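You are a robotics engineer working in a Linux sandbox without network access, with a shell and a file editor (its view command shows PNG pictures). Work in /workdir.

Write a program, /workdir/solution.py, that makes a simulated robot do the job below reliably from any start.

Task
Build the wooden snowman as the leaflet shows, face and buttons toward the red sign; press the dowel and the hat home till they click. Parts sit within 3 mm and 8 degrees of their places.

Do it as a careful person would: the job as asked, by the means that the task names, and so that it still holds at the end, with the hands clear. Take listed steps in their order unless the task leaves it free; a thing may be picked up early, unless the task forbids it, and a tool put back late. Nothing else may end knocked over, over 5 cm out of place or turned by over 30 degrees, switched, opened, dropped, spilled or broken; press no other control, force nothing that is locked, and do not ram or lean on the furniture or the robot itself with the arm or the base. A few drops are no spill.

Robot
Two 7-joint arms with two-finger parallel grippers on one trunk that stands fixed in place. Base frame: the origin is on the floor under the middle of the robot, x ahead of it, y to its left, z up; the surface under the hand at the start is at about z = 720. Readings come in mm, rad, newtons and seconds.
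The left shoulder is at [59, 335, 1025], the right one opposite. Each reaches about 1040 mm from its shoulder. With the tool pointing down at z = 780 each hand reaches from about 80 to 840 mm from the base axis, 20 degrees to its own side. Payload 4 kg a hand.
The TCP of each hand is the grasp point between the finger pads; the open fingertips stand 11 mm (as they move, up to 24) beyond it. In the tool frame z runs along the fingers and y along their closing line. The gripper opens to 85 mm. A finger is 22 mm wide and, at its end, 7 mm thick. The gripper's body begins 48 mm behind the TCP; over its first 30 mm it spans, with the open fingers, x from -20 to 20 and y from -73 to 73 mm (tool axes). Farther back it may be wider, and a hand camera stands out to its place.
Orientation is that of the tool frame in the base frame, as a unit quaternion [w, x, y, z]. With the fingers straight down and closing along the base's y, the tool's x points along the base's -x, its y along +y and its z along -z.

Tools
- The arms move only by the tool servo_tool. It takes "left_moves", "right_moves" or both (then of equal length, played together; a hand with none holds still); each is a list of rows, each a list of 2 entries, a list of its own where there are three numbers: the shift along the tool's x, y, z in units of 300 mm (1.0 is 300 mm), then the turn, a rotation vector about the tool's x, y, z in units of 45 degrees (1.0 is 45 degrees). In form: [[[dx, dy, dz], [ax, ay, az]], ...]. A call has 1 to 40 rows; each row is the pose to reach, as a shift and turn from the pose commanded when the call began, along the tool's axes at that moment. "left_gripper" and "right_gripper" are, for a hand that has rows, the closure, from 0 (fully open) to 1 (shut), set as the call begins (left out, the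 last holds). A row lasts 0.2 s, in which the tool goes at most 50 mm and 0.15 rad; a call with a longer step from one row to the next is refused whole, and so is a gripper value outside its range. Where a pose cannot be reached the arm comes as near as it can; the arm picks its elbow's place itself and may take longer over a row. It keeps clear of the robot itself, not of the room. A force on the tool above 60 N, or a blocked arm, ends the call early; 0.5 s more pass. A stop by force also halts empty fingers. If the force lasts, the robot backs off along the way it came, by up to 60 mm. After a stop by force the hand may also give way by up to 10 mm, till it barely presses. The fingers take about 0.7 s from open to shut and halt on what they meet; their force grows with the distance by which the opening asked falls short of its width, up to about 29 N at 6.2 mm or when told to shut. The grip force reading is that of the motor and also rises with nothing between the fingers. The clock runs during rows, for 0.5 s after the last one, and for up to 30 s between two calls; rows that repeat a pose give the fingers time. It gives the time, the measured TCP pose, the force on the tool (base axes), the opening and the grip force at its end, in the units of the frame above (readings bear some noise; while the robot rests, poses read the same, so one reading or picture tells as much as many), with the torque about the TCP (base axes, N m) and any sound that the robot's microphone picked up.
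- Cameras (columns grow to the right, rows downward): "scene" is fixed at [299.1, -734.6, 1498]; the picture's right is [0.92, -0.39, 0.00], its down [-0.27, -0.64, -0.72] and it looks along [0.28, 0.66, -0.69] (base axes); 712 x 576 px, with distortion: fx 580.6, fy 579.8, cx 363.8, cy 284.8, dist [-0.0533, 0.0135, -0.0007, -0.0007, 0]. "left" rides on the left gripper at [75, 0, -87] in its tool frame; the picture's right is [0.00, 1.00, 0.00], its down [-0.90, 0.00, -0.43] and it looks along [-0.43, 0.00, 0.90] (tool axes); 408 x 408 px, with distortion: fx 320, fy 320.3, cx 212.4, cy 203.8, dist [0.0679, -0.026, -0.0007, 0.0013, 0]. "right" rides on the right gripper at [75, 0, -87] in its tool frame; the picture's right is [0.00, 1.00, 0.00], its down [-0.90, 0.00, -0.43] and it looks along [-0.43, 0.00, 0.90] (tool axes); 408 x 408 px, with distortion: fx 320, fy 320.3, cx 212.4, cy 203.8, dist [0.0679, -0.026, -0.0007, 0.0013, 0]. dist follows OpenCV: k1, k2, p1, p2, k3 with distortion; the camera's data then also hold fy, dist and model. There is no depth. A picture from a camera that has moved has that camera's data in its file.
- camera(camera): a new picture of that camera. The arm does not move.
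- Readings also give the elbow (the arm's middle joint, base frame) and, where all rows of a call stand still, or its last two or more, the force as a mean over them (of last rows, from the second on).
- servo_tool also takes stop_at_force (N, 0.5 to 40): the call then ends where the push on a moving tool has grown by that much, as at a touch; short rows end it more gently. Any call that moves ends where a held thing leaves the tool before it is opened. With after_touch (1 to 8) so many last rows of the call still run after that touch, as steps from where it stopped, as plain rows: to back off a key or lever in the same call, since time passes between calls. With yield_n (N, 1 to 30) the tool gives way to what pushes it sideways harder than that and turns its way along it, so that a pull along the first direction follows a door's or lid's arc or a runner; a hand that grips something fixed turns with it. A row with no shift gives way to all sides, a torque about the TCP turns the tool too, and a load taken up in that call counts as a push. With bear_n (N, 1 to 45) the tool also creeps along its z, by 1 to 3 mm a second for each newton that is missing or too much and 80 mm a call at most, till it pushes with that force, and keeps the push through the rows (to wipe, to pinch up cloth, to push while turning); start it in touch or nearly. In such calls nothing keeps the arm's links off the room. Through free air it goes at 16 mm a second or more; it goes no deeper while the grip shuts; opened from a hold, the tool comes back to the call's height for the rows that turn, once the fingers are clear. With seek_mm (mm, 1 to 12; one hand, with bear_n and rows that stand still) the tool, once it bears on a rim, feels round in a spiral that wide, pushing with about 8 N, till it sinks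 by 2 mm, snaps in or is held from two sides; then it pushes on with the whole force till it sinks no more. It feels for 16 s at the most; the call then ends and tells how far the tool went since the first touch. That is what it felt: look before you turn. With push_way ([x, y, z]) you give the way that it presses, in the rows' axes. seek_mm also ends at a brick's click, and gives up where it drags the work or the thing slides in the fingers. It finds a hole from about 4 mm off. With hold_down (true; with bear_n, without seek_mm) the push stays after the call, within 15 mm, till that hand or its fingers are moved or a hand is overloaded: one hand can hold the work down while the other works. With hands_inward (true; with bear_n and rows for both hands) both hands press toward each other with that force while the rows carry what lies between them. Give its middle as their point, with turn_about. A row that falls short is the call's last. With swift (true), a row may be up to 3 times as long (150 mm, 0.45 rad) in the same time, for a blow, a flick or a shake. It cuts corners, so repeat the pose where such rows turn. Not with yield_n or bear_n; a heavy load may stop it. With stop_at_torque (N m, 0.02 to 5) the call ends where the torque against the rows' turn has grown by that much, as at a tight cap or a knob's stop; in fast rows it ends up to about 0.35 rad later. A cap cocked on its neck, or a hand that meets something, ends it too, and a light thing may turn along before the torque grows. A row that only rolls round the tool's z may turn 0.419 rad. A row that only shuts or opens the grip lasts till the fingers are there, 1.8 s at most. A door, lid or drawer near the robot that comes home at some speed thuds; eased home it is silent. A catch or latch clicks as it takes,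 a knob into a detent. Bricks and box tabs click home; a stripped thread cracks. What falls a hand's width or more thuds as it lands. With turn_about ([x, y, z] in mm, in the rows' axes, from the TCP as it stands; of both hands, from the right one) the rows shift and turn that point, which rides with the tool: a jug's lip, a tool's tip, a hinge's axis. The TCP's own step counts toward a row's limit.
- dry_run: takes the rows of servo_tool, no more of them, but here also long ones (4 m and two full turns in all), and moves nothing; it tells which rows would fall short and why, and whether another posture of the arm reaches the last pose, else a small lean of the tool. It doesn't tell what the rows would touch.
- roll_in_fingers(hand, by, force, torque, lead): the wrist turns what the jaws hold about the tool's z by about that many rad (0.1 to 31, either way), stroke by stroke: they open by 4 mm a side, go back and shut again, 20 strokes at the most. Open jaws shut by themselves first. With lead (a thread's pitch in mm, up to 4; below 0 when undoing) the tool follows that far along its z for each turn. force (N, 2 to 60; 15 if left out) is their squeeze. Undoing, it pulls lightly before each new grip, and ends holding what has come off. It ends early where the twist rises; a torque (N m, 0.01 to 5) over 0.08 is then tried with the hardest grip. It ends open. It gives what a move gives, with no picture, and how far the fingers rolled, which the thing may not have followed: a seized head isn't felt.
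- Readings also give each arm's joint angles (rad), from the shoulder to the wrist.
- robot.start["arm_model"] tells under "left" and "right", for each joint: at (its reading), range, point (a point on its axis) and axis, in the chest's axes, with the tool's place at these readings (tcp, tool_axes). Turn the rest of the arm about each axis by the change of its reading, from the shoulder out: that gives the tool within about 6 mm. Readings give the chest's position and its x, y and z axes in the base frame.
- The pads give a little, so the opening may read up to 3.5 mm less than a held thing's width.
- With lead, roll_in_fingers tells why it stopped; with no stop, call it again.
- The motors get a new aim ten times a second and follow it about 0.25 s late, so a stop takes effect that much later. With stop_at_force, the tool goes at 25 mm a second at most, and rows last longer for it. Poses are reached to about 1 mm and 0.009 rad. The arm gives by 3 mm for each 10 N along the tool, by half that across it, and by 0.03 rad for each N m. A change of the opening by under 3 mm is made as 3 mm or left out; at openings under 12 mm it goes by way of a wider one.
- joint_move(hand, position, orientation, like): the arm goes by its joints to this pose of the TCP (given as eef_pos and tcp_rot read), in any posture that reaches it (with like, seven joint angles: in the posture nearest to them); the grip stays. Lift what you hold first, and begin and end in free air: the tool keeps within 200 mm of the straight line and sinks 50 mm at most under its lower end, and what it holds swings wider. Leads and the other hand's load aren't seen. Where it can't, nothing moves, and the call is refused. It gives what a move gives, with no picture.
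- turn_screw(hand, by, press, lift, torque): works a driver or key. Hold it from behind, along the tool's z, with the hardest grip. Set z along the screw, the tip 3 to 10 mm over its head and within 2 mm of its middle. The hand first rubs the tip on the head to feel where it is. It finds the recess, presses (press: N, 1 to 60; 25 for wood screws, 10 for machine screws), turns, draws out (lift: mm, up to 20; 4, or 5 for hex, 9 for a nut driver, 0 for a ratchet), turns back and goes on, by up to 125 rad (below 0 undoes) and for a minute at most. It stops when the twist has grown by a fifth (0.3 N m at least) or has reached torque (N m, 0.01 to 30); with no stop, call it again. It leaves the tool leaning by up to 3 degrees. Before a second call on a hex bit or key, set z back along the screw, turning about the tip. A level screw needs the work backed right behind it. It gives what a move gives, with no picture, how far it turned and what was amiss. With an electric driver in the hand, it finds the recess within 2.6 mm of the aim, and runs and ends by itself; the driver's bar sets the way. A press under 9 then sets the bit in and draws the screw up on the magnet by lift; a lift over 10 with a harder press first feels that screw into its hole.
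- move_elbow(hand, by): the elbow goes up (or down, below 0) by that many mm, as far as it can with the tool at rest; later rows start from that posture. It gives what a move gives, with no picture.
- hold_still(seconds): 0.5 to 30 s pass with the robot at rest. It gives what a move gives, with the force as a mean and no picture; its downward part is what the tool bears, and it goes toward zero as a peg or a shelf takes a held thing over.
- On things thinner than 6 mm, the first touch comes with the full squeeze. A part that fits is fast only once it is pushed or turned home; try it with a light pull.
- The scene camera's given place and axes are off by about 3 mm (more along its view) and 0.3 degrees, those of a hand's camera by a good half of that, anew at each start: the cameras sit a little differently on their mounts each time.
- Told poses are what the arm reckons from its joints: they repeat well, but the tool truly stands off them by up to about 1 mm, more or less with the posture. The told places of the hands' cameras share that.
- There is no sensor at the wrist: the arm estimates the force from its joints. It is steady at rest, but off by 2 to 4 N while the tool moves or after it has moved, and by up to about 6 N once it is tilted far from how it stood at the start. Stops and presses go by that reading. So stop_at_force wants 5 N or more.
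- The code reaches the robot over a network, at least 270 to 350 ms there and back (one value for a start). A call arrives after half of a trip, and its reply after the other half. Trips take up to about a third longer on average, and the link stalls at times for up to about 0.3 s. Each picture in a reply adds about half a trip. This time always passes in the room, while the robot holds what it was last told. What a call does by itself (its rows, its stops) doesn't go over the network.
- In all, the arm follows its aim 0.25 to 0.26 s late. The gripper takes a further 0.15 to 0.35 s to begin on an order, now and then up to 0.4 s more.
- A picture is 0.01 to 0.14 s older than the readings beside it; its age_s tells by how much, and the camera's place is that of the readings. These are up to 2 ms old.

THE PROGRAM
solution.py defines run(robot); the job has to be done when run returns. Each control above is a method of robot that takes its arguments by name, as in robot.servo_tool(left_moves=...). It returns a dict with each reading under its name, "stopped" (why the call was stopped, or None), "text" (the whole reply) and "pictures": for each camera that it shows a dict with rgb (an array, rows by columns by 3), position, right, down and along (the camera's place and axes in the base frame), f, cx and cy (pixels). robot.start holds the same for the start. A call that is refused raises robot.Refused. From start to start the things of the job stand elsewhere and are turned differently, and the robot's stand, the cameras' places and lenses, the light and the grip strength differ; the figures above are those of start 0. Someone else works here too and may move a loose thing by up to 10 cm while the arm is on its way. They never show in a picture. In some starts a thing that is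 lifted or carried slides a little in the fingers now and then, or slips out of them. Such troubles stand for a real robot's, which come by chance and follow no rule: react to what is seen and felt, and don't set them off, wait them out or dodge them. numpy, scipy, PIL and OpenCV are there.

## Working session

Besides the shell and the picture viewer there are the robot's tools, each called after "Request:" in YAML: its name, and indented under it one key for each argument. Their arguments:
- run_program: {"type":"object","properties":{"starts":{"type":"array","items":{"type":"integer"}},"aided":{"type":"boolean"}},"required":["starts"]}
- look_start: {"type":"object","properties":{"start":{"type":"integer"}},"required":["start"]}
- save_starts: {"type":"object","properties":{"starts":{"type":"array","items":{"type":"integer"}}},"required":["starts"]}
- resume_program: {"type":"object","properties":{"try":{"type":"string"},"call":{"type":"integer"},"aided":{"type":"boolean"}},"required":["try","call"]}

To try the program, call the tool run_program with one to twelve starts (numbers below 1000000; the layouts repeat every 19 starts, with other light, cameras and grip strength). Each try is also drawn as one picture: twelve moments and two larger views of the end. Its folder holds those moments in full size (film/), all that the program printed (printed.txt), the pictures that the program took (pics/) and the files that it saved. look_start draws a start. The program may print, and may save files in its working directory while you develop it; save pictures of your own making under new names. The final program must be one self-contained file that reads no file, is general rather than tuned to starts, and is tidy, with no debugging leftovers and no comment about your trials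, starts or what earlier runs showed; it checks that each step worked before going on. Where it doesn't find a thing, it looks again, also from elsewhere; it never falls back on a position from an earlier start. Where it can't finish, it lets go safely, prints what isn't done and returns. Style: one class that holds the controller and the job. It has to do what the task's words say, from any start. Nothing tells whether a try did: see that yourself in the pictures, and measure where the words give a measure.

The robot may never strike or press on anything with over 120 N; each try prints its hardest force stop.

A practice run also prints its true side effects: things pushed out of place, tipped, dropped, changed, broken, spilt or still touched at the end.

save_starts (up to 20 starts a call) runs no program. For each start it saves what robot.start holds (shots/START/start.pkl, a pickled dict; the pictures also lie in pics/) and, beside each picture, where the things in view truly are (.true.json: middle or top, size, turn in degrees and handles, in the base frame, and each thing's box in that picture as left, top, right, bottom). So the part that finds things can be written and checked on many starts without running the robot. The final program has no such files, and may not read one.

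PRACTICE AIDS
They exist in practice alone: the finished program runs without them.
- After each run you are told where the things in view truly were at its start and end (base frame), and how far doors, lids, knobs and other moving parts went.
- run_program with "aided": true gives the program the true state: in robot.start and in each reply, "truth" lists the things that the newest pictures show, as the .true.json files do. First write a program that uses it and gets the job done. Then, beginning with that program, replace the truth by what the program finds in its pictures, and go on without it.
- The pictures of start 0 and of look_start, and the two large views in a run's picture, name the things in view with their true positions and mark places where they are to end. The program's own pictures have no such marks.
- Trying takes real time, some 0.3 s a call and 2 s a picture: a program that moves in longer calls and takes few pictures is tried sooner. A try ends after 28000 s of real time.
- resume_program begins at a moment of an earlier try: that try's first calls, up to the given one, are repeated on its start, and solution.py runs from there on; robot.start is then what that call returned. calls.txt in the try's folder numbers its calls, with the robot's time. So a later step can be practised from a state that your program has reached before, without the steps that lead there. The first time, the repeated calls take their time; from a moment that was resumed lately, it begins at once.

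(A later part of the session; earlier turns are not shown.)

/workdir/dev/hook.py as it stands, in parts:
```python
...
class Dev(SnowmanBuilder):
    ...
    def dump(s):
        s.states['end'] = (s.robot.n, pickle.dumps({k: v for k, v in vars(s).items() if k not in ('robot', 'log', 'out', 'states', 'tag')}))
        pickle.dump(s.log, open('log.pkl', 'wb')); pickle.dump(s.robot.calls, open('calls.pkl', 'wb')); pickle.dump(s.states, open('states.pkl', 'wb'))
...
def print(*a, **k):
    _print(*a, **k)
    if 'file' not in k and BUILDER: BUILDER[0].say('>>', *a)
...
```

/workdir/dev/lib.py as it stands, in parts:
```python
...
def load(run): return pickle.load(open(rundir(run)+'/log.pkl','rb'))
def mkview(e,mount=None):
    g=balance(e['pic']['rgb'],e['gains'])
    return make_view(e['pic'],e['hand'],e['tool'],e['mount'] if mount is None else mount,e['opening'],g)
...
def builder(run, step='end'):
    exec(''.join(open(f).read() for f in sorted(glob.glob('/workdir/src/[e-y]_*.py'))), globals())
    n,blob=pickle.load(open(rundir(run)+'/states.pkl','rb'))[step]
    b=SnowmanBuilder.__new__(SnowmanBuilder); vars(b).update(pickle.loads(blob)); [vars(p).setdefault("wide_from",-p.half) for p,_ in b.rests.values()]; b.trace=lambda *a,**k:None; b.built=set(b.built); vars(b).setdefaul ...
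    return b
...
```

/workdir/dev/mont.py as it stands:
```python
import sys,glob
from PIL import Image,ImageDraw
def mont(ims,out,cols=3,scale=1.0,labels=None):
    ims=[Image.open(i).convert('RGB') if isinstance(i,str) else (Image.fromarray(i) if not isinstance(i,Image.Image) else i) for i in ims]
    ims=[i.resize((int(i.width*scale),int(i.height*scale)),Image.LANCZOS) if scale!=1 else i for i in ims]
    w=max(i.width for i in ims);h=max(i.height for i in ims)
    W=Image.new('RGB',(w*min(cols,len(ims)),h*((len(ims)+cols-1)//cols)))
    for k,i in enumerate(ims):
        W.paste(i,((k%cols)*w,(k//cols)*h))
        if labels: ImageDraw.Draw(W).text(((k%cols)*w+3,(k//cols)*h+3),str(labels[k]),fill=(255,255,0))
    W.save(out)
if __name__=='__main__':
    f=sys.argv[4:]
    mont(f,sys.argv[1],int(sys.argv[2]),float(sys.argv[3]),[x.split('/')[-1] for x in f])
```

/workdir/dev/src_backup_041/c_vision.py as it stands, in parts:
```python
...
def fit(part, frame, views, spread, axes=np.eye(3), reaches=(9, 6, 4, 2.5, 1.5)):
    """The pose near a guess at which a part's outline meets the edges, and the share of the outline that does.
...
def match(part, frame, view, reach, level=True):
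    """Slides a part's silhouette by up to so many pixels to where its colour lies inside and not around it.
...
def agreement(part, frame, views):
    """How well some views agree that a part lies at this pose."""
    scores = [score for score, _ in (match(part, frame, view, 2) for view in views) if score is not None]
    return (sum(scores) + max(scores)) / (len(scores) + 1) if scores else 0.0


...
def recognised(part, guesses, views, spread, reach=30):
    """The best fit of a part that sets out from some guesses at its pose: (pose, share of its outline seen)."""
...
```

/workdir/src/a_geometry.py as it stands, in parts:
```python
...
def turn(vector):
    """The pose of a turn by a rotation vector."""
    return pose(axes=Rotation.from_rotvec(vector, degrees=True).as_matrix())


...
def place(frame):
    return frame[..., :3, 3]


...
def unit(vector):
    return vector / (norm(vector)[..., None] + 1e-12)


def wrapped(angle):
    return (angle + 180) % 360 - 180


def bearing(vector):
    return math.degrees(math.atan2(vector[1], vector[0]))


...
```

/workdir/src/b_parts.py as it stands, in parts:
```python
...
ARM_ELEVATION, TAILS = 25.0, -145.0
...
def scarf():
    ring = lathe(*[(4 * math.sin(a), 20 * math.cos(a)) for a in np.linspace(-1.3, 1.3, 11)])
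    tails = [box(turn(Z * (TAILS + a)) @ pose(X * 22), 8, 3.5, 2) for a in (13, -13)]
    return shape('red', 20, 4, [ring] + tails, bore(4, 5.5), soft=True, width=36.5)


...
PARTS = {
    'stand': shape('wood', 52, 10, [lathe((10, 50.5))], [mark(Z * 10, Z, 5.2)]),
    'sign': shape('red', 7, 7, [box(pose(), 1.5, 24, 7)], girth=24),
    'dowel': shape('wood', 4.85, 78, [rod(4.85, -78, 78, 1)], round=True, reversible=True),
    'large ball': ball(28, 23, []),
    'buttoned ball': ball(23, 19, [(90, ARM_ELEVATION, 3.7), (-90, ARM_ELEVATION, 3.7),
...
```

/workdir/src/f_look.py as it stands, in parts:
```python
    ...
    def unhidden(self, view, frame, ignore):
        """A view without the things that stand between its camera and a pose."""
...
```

```bash
cd /workdir && cat > dev/t_scarf.py <<'EOF'
exec(open('/workdir/dev/lib.py').read())
out=[]
for d in sorted(glob.glob('/workdir/runs/0[34]*')):
    try: L=load(d)
    except Exception: continue
    for e in L:
        if e['tag']!='inspect' or 'dowel' not in e['built']: continue
        f=[x for x in e['fits'] if x[0]=='scarf']
        t=[t for t in (e['truth'] or []) if 'scarf' in t['name']]
        if not f or not t or abs(t[0]['centre'][2]-834)>2: continue
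        out.append((d.split('/')[-1],e,f[0],t[0]))
pickle.dump(out,open('/workdir/dev/scarf.pkl','wb'))
print(len(out))
EOF
python dev/t_scarf.py
cat > dev/t_scarf2.py <<'EOF'
exec(open('/workdir/dev/lib.py').read())
D=pickle.load(open('/workdir/dev/scarf.pkl','rb'))
b=builder('42:26')
part=PARTS['scarf']
rows=[]
for run,e,f,t in D:
    b.where=dict(e['where']); b.built=set(e['built'])
    if 'scarf' not in b.where: continue
    seat=b.seat('scarf')
    v=b.unhidden(mkview(e),seat,('scarf',))
    true=wrapped(t['yaw']-90-bearing(seat[:3,0]))
    way=place(v.camera)-place(seat)
    side=wrapped(bearing(way)-(t['yaw']-90+TAILS)); rise=math.degrees(math.asin(unit(way)[2]))
    yaws=np.arange(-180,180,3)
    sc=np.array([agreement(part,seat@turn(Z*y),[v]) for y in yaws])
    y1=yaws[sc.argmax()]
    fr,share=fit(part,match(part,seat@turn(Z*y1),v,6)[1],[v],[1,1,1,2,2,3],reaches=(4,2.5,1.5))
    y2=wrapped(bearing(fr[:3,0])-bearing(seat[:3,0]))
    old=wrapped(bearing(f[1][:3,0])-bearing(seat[:3,0]))
    far=abs(wrapped(yaws-y1))>15
    rows.append((abs(side),run,e['n'],'head' in b.built,side,rise,true,wrapped(old-true),wrapped(y1-true),wrapped(y2-true),sc.max(),sc.max()-sc[far].max(),share))
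for r in sorted(rows): print(r[1],r[2],'H' if r[3] else '-','side %4.0f rise %2.0f true %4.0f | old %5.1f scan %4.0f fit %5.1f score %.2f lead %.3f share %.2f'%r[4:])
EOF
python dev/t_scarf2.py
```

```text
122
042_start25 245 - side    3 rise 25 true   19 | old   0.5 scan   -1 fit   0.4 score 0.77 lead 0.161 share 0.77
042_start25 265 - side    4 rise 25 true   16 | old   0.3 scan   -4 fit  -0.1 score 0.75 lead 0.146 share 0.74
042_start25 299 - side   -6 rise 25 true   26 | old   0.0 scan   -2 fit  -0.2 score 0.76 lead 0.150 share 0.80
042_start25 283 - side    8 rise 26 true   11 | old  -6.6 scan   -2 fit  -0.1 score 0.78 lead 0.161 share 0.70
042_start25 225 - side    9 rise 25 true   15 | old   0.6 scan    0 fit   0.5 score 0.77 lead 0.162 share 0.71
042_start25 799 H side  -14 rise 24 true   37 | old   0.4 scan   -1 fit  -0.4 score 0.88 lead 0.205 share 0.66
042_start25 818 H side  -16 rise 10 true   37 | old  -1.3 scan   -1 fit  -0.1 score 0.74 lead 0.108 share 0.58
042_start25 785 H side  -17 rise 10 true   37 | old  -2.7 scan   -1 fit  -2.3 score 0.75 lead 0.137 share 0.52
042_start25 823 H side  -17 rise 10 true   37 | old  -2.6 scan   -4 fit  -4.3 score 0.70 lead 0.082 share 0.57
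042_start25 804 H side  -17 rise 10 true   36 | old  -1.3 scan   -3 fit  -5.2 score 0.73 lead 0.121 share 0.56
042_start25 777 H side  -17 rise 10 true   37 | old  -1.0 scan   -1 fit  -0.6 score 0.75 lead 0.137 share 0.48
042_start25 771 H side  -17 rise 10 true   37 | old -26.0 scan   -1 fit  -1.0 score 0.74 lead 0.130 share 0.57
042_start25 206 - side   26 rise 24 true   -0 | old  -0.9 scan    0 fit   1.0 score 0.77 lead 0.132 share 0.68
042_start26 206 - side   32 rise 26 true   -1 | old  -0.1 scan   -2 fit  -0.7 score 0.81 lead 0.126 share 0.63
042_start25 773 H side   41 rise 24 true   37 | old  -0.2 scan   -1 fit  -0.1 score 0.85 lead 0.129 share 0.78
042_start25 826 H side   41 rise 25 true   37 | old  -1.3 scan   -1 fit  -0.5 score 0.86 lead 0.134 share 0.80
042_start25 807 H side   42 rise 25 true   36 | old  -0.6 scan   -0 fit  -0.1 score 0.86 lead 0.135 share 0.72
042_start25 781 H side   42 rise 25 true   37 | old  -1.4 scan   -1 fit  -1.8 score 0.85 lead 0.136 share 0.77
042_start25 788 H side   43 rise 25 true   37 | old  -0.1 scan   -1 fit   0.1 score 0.86 lead 0.139 share 0.76
042_start25 815 H side   44 rise 10 true   37 | old  -5.7 scan   -7 fit  -8.4 score 0.81 lead 0.030 share 0.80
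042_start25 796 H side   45 rise 10 true   37 | old -12.5 scan   -1 fit   0.3 score 0.81 lead 0.064 share 0.66
042_start37 241 - side  -46 rise 24 true  -52 | old   5.7 scan    1 fit  -0.0 score 0.82 lead 0.123 share 0.64
042_start25 301 - side   55 rise 25 true   26 | old -26.2 scan   -5 fit  -4.7 score 0.77 lead 0.076 share 0.76
042_start34 204 - side   56 rise 41 true   -1 | old  -1.4 scan   -2 fit  -2.2 score 0.88 lead 0.146 share 0.86
042_start25 249 - side   63 rise 26 true   19 | old   0.4 scan   -1 fit  -3.0 score 0.78 lead 0.091 share 0.76
042_start25 267 - side   65 rise 27 true   16 | old   0.2 scan   -4 fit  -4.6 score 0.80 lead 0.087 share 0.73
042_start25 286 - side   69 rise 26 true   11 | old -26.9 scan   -2 fit  -2.8 score 0.80 lead 0.083 share 0.77
042_start25 228 - side   69 rise 25 true   15 | old   0.4 scan   -6 fit  -5.3 score 0.80 lead 0.063 share 0.70
042_start35 236 - side   73 rise 25 true   13 | old  -6.9 scan   -4 fit  -4.9 score 0.83 lead 0.094 share 0.77
042_start37 260 - side  -73 rise 25 true  -27 | old   5.5 scan   -0 fit   2.3 score 0.80 lead 0.094 share 0.62
042_start27 213 - side   77 rise 25 true    6 | old  -6.9 scan   -6 fit  -6.1 score 0.80 lead 0.046 share 0.73
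042_start35 610 H side   78 rise 25 true    7 | old  -5.6 scan   -4 fit  -5.6 score 0.91 lead 0.108 share 0.95
041_start26 195 - side   82 rise 60 true   -0 | old  -0.3 scan   -3 fit  -0.8 score 0.77 lead 0.091 share 0.91
042_start38 203 - side   84 rise 26 true    1 | old  -2.9 scan   -4 fit  -4.1 score 0.84 lead 0.080 share 0.79
042_start22 204 - side   84 rise 26 true    2 | old  -5.8 scan   -5 fit  -4.8 score 0.78 lead 0.057 share 0.72
042_start26 203 - side   85 rise 29 true   -1 | old -13.5 scan    1 fit  -2.4 score 0.77 lead 0.091 share 0.81
042_start37 208 - side   85 rise 26 true    0 | old  -3.1 scan   -3 fit  -4.7 score 0.85 lead 0.082 share 0.73
042_start35 216 - side   85 rise 25 true   -0 | old -25.0 scan   -6 fit  -5.8 score 0.81 lead 0.054 share 0.75
041_start31 199 - side   86 rise 44 true    0 | old  -0.9 scan   -0 fit  -1.3 score 0.90 lead 0.129 share 0.93
042_start25 208 - side   86 rise 24 true   -0 | old  -6.8 scan    0 fit  -3.1 score 0.76 lead 0.064 share 0.75
041_start35 203 - side   86 rise 46 true   -1 | old  -1.1 scan   -2 fit  -1.2 score 0.90 lead 0.126 share 0.94
042_start31 197 - side   86 rise 25 true   -1 | old  -4.2 scan   -5 fit  -4.8 score 0.80 lead 0.062 share 0.78
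042_start22 648 H side  -87 rise 24 true  -10 | old   1.7 scan    4 fit   3.7 score 0.88 lead 0.075 share 0.75
042_start27 195 - side   87 rise 25 true   -1 | old -11.3 scan   -5 fit  -5.4 score 0.81 lead 0.058 share 0.79
042_start24 202 - side   88 rise 25 true   -3 | old  -3.1 scan   -3 fit  -3.3 score 0.84 lead 0.076 share 0.70
042_start33 214 - side   89 rise 26 true   -4 | old  -6.8 scan   -2 fit  -3.9 score 0.83 lead 0.083 share 0.78
041_start23 216 - side   89 rise 44 true   -2 | old  -0.4 scan   -1 fit  -1.2 score 0.89 lead 0.120 share 0.91
042_start33 585 H side  -90 rise  9 true   -5 | old   5.4 scan   92 fit  92.5 score 0.85 lead 0.003 share 0.78
042_start22 628 H side  -93 rise 10 true   -3 | old  22.1 scan    9 fit   8.7 score 0.76 lead 0.012 share 0.75
042_start26 556 H side  -94 rise  9 true    0 | old  24.2 scan   -0 fit   0.3 score 0.76 lead 0.001 share 0.72
042_start34 618 H side  -96 rise 10 true   -0 | old   8.9 scan   90 fit  90.0 score 0.83 lead 0.013 share 0.73
042_start24 556 H side  -96 rise 25 true    0 | old   2.1 scan    6 fit   3.7 score 0.91 lead 0.087 share 0.76
042_start33 570 H side  -96 rise  9 true    2 | old   5.8 scan    7 fit  10.0 score 0.84 lead 0.000 share 0.79
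042_start22 663 H side  -96 rise 24 true   -0 | old   4.3 scan    3 fit   3.7 score 0.84 lead 0.074 share 0.82
042_start37 289 - side  -98 rise 25 true   -3 | old   3.9 scan   -0 fit   1.8 score 0.81 lead 0.074 share 0.63
042_start35 603 H side -102 rise 25 true    7 | old   2.5 scan    5 fit   3.6 score 0.88 lead 0.067 share 0.79
042_start22 614 H side -103 rise 24 true    7 | old   2.3 scan    5 fit   4.0 score 0.86 lead 0.083 share 0.84
042_start37 243 - side -106 rise 26 true  -52 | old   3.8 scan   -5 fit  -2.6 score 0.80 lead 0.059 share 0.72
042_start37 226 - side  108 rise 26 true  -25 | old   0.9 scan   -2 fit  -2.9 score 0.85 lead 0.071 share 0.78
042_start31 550 H side  115 rise 10 true    1 | old  -8.7 scan  -67 fit -66.8 score 0.84 lead 0.006 share 0.76
041_start32 215 - side  115 rise 44 true   -0 | old   0.0 scan    0 fit  -0.6 score 0.88 lead 0.114 share 0.92
042_start22 590 H side  115 rise 11 true   -0 | old  -2.5 scan  -54 fit -54.0 score 0.84 lead 0.001 share 0.84
042_start34 202 - side  115 rise 26 true   -1 | old  -2.4 scan   -2 fit  -2.1 score 0.79 lead 0.050 share 0.78
042_start33 602 H side  116 rise 10 true   -0 | old -12.9 scan  -60 fit -59.7 score 0.85 lead 0.007 share 0.81
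042_start33 538 H side  122 rise 10 true   -7 | old -38.0 scan  -53 fit -53.4 score 0.86 lead 0.009 share 0.64
039_start34 199 - side -122 rise 59 true   -2 | old   0.8 scan   -1 fit   0.7 score 0.89 lead 0.093 share 0.90
042_start33 547 H side  123 rise 24 true   -7 | old  -1.5 scan   -5 fit  -2.6 score 0.89 lead 0.046 share 0.93
039_start22 227 - side -125 rise 59 true    1 | old   0.0 scan   -1 fit   0.3 score 0.90 lead 0.076 share 0.95
039_start27 197 - side -127 rise 61 true   -0 | old  -0.1 scan    0 fit  -0.0 score 0.91 lead 0.069 share 0.86
042_start35 238 - side  130 rise 25 true   13 | old -10.6 scan   -1 fit  -0.6 score 0.78 lead 0.039 share 0.70
042_start37 262 - side -132 rise 26 true  -27 | old   1.8 scan   -0 fit   1.2 score 0.80 lead 0.035 share 0.86
042_start27 215 - side  136 rise 25 true    6 | old  -3.4 scan   -3 fit  -2.3 score 0.81 lead 0.038 share 0.67
042_start37 291 - side  141 rise 26 true   -3 | old   0.1 scan   -0 fit  -0.8 score 0.82 lead 0.038 share 0.77
042_start38 205 - side  142 rise 25 true    1 | old   0.2 scan   -4 fit  -1.3 score 0.77 lead 0.021 share 0.81
042_start22 206 - side  143 rise 25 true    2 | old  -0.1 scan   -2 fit  -1.0 score 0.76 lead 0.021 share 0.67
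042_start37 210 - side  144 rise 24 true    0 | old  -4.5 scan   -0 fit  -0.4 score 0.82 lead 0.044 share 0.71
041_start28 204 - side  144 rise 45 true    1 | old  -0.4 scan   -1 fit  -0.6 score 0.92 lead 0.069 share 0.92
042_start22 642 H side -144 rise 10 true  -10 | old  25.0 scan   31 fit  31.3 score 0.80 lead 0.004 share 0.75
041_start21 202 - side  144 rise 45 true   -0 | old  -0.5 scan    0 fit  -0.3 score 0.90 lead 0.055 share 0.90
039_start22 225 - side  145 rise 61 true    1 | old  -0.8 scan   -1 fit  -0.7 score 0.91 lead 0.055 share 0.93
041_start26 193 - side  145 rise 63 true   -0 | old  -1.1 scan   -3 fit  -0.7 score 0.85 lead 0.062 share 0.91
041_start31 197 - side  145 rise 45 true    0 | old  -0.6 scan   -0 fit  -0.7 score 0.90 lead 0.050 share 0.94
042_start35 218 - side  145 rise 24 true   -0 | old -13.5 scan    0 fit  -0.5 score 0.78 lead 0.025 share 0.76
039_start20 199 - side  145 rise 59 true    1 | old  -1.3 scan   -1 fit  -1.2 score 0.93 lead 0.056 share 0.95
041_start25 207 - side  146 rise 46 true   -1 | old  -0.1 scan   -2 fit  -0.4 score 0.89 lead 0.051 share 0.90
041_start30 202 - side  146 rise 45 true   -1 | old   0.2 scan   -2 fit  -0.1 score 0.90 lead 0.053 share 0.94
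042_start31 199 - side  147 rise 25 true   -1 | old  -2.2 scan   -2 fit  -1.2 score 0.79 lead 0.021 share 0.79
042_start27 197 - side  147 rise 25 true   -1 | old  -3.4 scan   -2 fit  -1.1 score 0.80 lead 0.038 share 0.72
039_start24 217 - side  147 rise 60 true   -2 | old  -0.2 scan    2 fit   0.1 score 0.91 lead 0.054 share 0.88
041_start35 201 - side  147 rise 46 true   -1 | old  -0.2 scan   -2 fit  -0.4 score 0.90 lead 0.056 share 0.89
042_start24 204 - side  147 rise 25 true   -3 | old  -0.5 scan   -0 fit   0.1 score 0.81 lead 0.028 share 0.70
041_start36 205 - side  147 rise 61 true   -2 | old  -0.8 scan   -1 fit  -0.7 score 0.91 lead 0.052 share 0.94
039_start19 256 - side  148 rise 61 true   -2 | old  -0.0 scan    2 fit   0.3 score 0.92 lead 0.050 share 0.94
042_start33 216 - side  148 rise 25 true   -4 | old  -0.0 scan   -2 fit  -0.8 score 0.74 lead 0.021 share 0.69
042_start22 631 H side -148 rise 24 true   -3 | old   9.8 scan    3 fit   1.7 score 0.85 lead 0.015 share 0.85
042_start33 551 H side -149 rise 10 true   -7 | old  -2.4 scan   31 fit  31.5 score 0.88 lead 0.007 share 0.81
041_start23 214 - side  149 rise 44 true   -2 | old   0.2 scan   -1 fit   0.1 score 0.89 lead 0.056 share 0.90
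042_start33 542 H side -150 rise 10 true   -7 | old   0.4 scan   31 fit  30.8 score 0.89 lead 0.012 share 0.80
042_start33 588 H side -150 rise 10 true   -5 | old   0.2 scan   26 fit  26.0 score 0.88 lead 0.011 share 0.84
042_start26 558 H side -151 rise 24 true    0 | old   1.2 scan    6 fit   1.5 score 0.91 lead 0.003 share 0.76
041_start25 209 - side -152 rise 45 true   -1 | old   0.4 scan    1 fit   0.8 score 0.88 lead 0.049 share 0.92
041_start36 207 - side -152 rise 44 true   -2 | old  -0.2 scan    2 fit   0.5 score 0.88 lead 0.055 share 0.86
039_start19 258 - side -152 rise 60 true   -2 | old   0.6 scan    2 fit   0.9 score 0.91 lead 0.067 share 0.91
039_start24 219 - side -152 rise 60 true   -2 | old   0.3 scan    2 fit   0.5 score 0.92 lead 0.069 share 0.86
041_start30 204 - side -153 rise 60 true   -1 | old  -0.0 scan    1 fit   0.3 score 0.91 lead 0.066 share 0.95
042_start34 620 H side -153 rise 24 true   -0 | old   1.6 scan    9 fit   9.3 score 0.90 lead 0.000 share 0.79
041_start21 204 - side -153 rise 61 true   -0 | old   0.1 scan    0 fit   0.3 score 0.91 lead 0.058 share 0.88
041_start32 211 - side -154 rise 45 true   -0 | old   0.5 scan    0 fit   0.8 score 0.88 lead 0.050 share 0.88
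042_start22 665 H side -155 rise 24 true   -0 | old   2.2 scan   48 fit  48.3 score 0.83 lead 0.002 share 0.88
042_start24 554 H side -155 rise 10 true    0 | old  47.1 scan   27 fit  27.1 score 0.90 lead 0.004 share 0.71
042_start22 594 H side -156 rise 10 true   -0 | old  -6.6 scan   27 fit  26.8 score 0.79 lead 0.007 share 0.66
041_start28 206 - side -156 rise 60 true    1 | old  -0.3 scan   -1 fit  -0.3 score 0.93 lead 0.073 share 0.89
042_start33 604 H side -157 rise 10 true   -0 | old  -1.4 scan   33 fit  33.3 score 0.90 lead 0.002 share 0.79
042_start31 554 H side -158 rise 10 true    1 | old   0.0 scan   14 fit  13.9 score 0.90 lead 0.002 share 0.72
039_start20 201 - side -158 rise 60 true    1 | old  -0.9 scan   -1 fit  -0.5 score 0.92 lead 0.075 share 0.92
042_start33 564 H side -158 rise 25 true    2 | old  13.0 scan   40 fit  40.2 score 0.92 lead 0.000 share 0.96
042_start22 608 H side -162 rise 10 true    7 | old  36.7 scan   11 fit  11.1 score 0.86 lead 0.001 share 0.62
042_start35 605 H side -162 rise 11 true    7 | old  25.7 scan   23 fit  22.8 score 0.88 lead 0.010 share 0.84
042_start35 614 H side -162 rise 10 true    7 | old  -5.2 scan   35 fit  37.2 score 0.88 lead 0.000 share 0.74
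042_start37 228 - side  169 rise 25 true  -25 | old   0.4 scan   -2 fit  -1.2 score 0.84 lead 0.046 share 0.73
039_start27 195 - side  171 rise 59 true   -0 | old  -0.6 scan    0 fit  -0.5 score 0.92 lead 0.070 share 0.90
039_start34 197 - side  178 rise 61 true   -2 | old  -0.9 scan   -1 fit  -1.0 score 0.89 lead 0.051 share 0.88
```

```bash
cd /workdir && cat > dev/t_scarf2.py <<'EOF'
exec(open('/workdir/dev/lib.py').read())
D=pickle.load(open('/workdir/dev/scarf.pkl','rb'))
b=builder('42:26')
part=PARTS['scarf']
rows=[]
prev=None
for run,e,f,t in D:
    b.where=dict(e['where']); b.built=set(e['built'])
    seat=b.seat('scarf')
    v=b.unhidden(mkview(e),seat,('scarf',))
    true=wrapped(t['yaw']-90-bearing(seat[:3,0]))
    way=place(v.camera)-place(seat)
    side=wrapped(bearing(way)-(t['yaw']-90+TAILS)); rise=math.degrees(math.asin(unit(way)[2]))
    if prev and prev[0]==run and e['n']-prev[1]<7 and min(rise,prev[4])>20:
        V=[prev[2],v]
        t0=time.time()
        G=[seat@turn(Z*y) for y in range(-180,180,5)]
        fr,share=recognised(part,G,V,[3,3,4,6,6,8])
        t1=time.time()
        fr2,share2=recognised(part,G,V,[2,2,2,2,2,3])
        y=lambda fr:wrapped(bearing(fr[:3,0])-bearing(seat[:3,0])-true)
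        print(run,e['n'],'H' if 'head' in b.built else '-','sides %4.0f %4.0f rise %2.0f %2.0f true %4.0f | old %5.1f new %5.1f %.2f z %.1f| tight %5.1f %.2f  %.1fs'%(prev[3],side,prev[4],rise,true,y(f[1]),y(fr),share,fr[2,3],y(fr2),share2,t1-t0))
        prev=None
    else: prev=(run,e['n'],v,side,rise)
EOF
python dev/t_scarf2.py
```

```text
039_start19 258 - sides  148 -152 rise 61 60 true   -2 | old   0.6 new   0.5 0.92 z 833.4| tight   0.4 0.93  1.0s
039_start20 201 - sides  145 -158 rise 59 60 true    1 | old  -0.9 new  -0.9 0.92 z 833.4| tight  -1.0 0.92  0.9s
039_start22 227 - sides  145 -125 rise 61 59 true    1 | old   0.0 new  -0.1 0.96 z 833.6| tight  -0.1 0.96  1.0s
039_start24 219 - sides  147 -152 rise 60 60 true   -2 | old   0.3 new   0.2 0.88 z 834.8| tight   0.3 0.88  0.9s
039_start27 197 - sides  171 -127 rise 59 61 true   -0 | old  -0.1 new  -0.1 0.88 z 835.1| tight  -0.3 0.88  1.0s
039_start34 199 - sides  178 -122 rise 61 59 true   -2 | old   0.8 new   0.8 0.88 z 833.9| tight   0.5 0.88  1.0s
041_start21 204 - sides  144 -153 rise 45 61 true   -0 | old   0.1 new   0.1 0.88 z 834.2| tight   0.0 0.88  0.9s
041_start23 216 - sides  149   89 rise 44 44 true   -2 | old  -0.4 new  -0.2 0.90 z 834.0| tight   0.1 0.91  0.9s
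041_start25 209 - sides  146 -152 rise 46 45 true   -1 | old   0.4 new   0.4 0.92 z 834.2| tight   0.4 0.92  0.9s
041_start26 195 - sides  145   82 rise 63 60 true   -0 | old  -0.3 new  -0.2 0.89 z 833.8| tight  -0.1 0.89  0.9s
041_start28 206 - sides  144 -156 rise 45 60 true    1 | old  -0.3 new  -0.4 0.91 z 833.7| tight  -0.3 0.91  0.9s
041_start30 204 - sides  146 -153 rise 45 60 true   -1 | old  -0.0 new  -0.0 0.93 z 834.5| tight  -0.0 0.93  0.9s
041_start31 199 - sides  145   86 rise 45 44 true    0 | old  -0.9 new  -0.9 0.91 z 834.1| tight  -1.1 0.92  0.9s
041_start32 215 - sides -154  115 rise 45 44 true   -0 | old   0.0 new  -0.0 0.91 z 834.6| tight  -0.2 0.91  1.0s
041_start35 203 - sides  147   86 rise 46 46 true   -1 | old  -1.1 new  -1.1 0.91 z 833.9| tight  -1.2 0.90  1.0s
041_start36 207 - sides  147 -152 rise 61 44 true   -2 | old  -0.2 new  -0.2 0.92 z 834.0| tight   0.0 0.93  1.0s
042_start22 206 - sides   84  143 rise 26 25 true    2 | old  -0.1 new   0.7 0.58 z 833.6| tight   0.8 0.58  0.9s
042_start22 665 H sides  -96 -155 rise 24 24 true   -0 | old   2.2 new   1.8 0.82 z 832.9| tight   1.4 0.83  0.9s
042_start24 204 - sides   88  147 rise 25 25 true   -3 | old  -0.5 new  -0.9 0.71 z 833.5| tight  -1.3 0.69  0.9s
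042_start25 208 - sides   26   86 rise 24 24 true   -0 | old  -6.8 new  -0.5 0.60 z 833.6| tight  -0.5 0.60  0.9s
042_start25 228 - sides    9   69 rise 25 25 true   15 | old   0.4 new   0.4 0.64 z 833.5| tight   0.4 0.64  0.9s
042_start25 249 - sides    3   63 rise 25 26 true   19 | old   0.4 new   0.6 0.64 z 833.3| tight   0.6 0.63  0.9s
042_start25 267 - sides    4   65 rise 25 27 true   16 | old   0.2 new   0.3 0.67 z 833.6| tight  -0.0 0.65  0.9s
042_start25 286 - sides    8   69 rise 26 26 true   11 | old -26.9 new  -0.7 0.75 z 834.0| tight  -0.6 0.71  0.9s
042_start25 301 - sides   -6   55 rise 25 25 true   26 | old -26.2 new  -0.3 0.67 z 833.8| tight  -0.4 0.66  0.9s
042_start26 206 - sides   85   32 rise 29 26 true   -1 | old  -0.1 new  -0.2 0.78 z 834.4| tight   0.4 0.77  0.9s
042_start27 197 - sides   87  147 rise 25 25 true   -1 | old  -3.4 new  -2.3 0.72 z 833.8| tight  -4.2 0.72  0.9s
042_start27 215 - sides   77  136 rise 25 25 true    6 | old  -3.4 new  -3.1 0.56 z 833.9| tight  -2.4 0.58  0.9s
042_start31 199 - sides   86  147 rise 25 25 true   -1 | old  -2.2 new  -2.2 0.77 z 833.0| tight  -3.0 0.77  0.9s
042_start33 216 - sides   89  148 rise 26 25 true   -4 | old  -0.0 new   0.1 0.69 z 832.9| tight  -0.4 0.68  0.9s
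042_start34 204 - sides  115   56 rise 26 41 true   -1 | old  -1.4 new  -1.2 0.71 z 833.8| tight  -1.0 0.71  0.9s
042_start35 218 - sides   85  145 rise 25 24 true   -0 | old -13.5 new  -3.3 0.71 z 833.9| tight  -4.0 0.71  0.9s
042_start35 238 - sides   73  130 rise 25 25 true   13 | old -10.6 new  -3.7 0.57 z 833.5| tight  -5.5 0.57  0.9s
042_start37 210 - sides   85  144 rise 26 24 true    0 | old  -4.5 new  -0.7 0.66 z 833.6| tight  -3.1 0.68  0.9s
042_start37 228 - sides  108  169 rise 26 25 true  -25 | old   0.4 new  -0.2 0.75 z 833.5| tight   0.6 0.75  0.9s
042_start37 243 - sides  -46 -106 rise 24 26 true  -52 | old   3.8 new   4.1 0.70 z 834.0| tight   4.7 0.68  0.9s
042_start37 262 - sides  -73 -132 rise 25 26 true  -27 | old   1.8 new   1.8 0.74 z 833.3| tight   0.8 0.75  0.9s
042_start37 291 - sides  -98  141 rise 25 26 true   -3 | old   0.1 new   0.2 0.70 z 833.9| tight  -0.7 0.67  0.9s
042_start38 205 - sides   84  142 rise 26 25 true    1 | old   0.2 new   0.0 0.73 z 833.3| tight   0.6 0.73  0.9s
```

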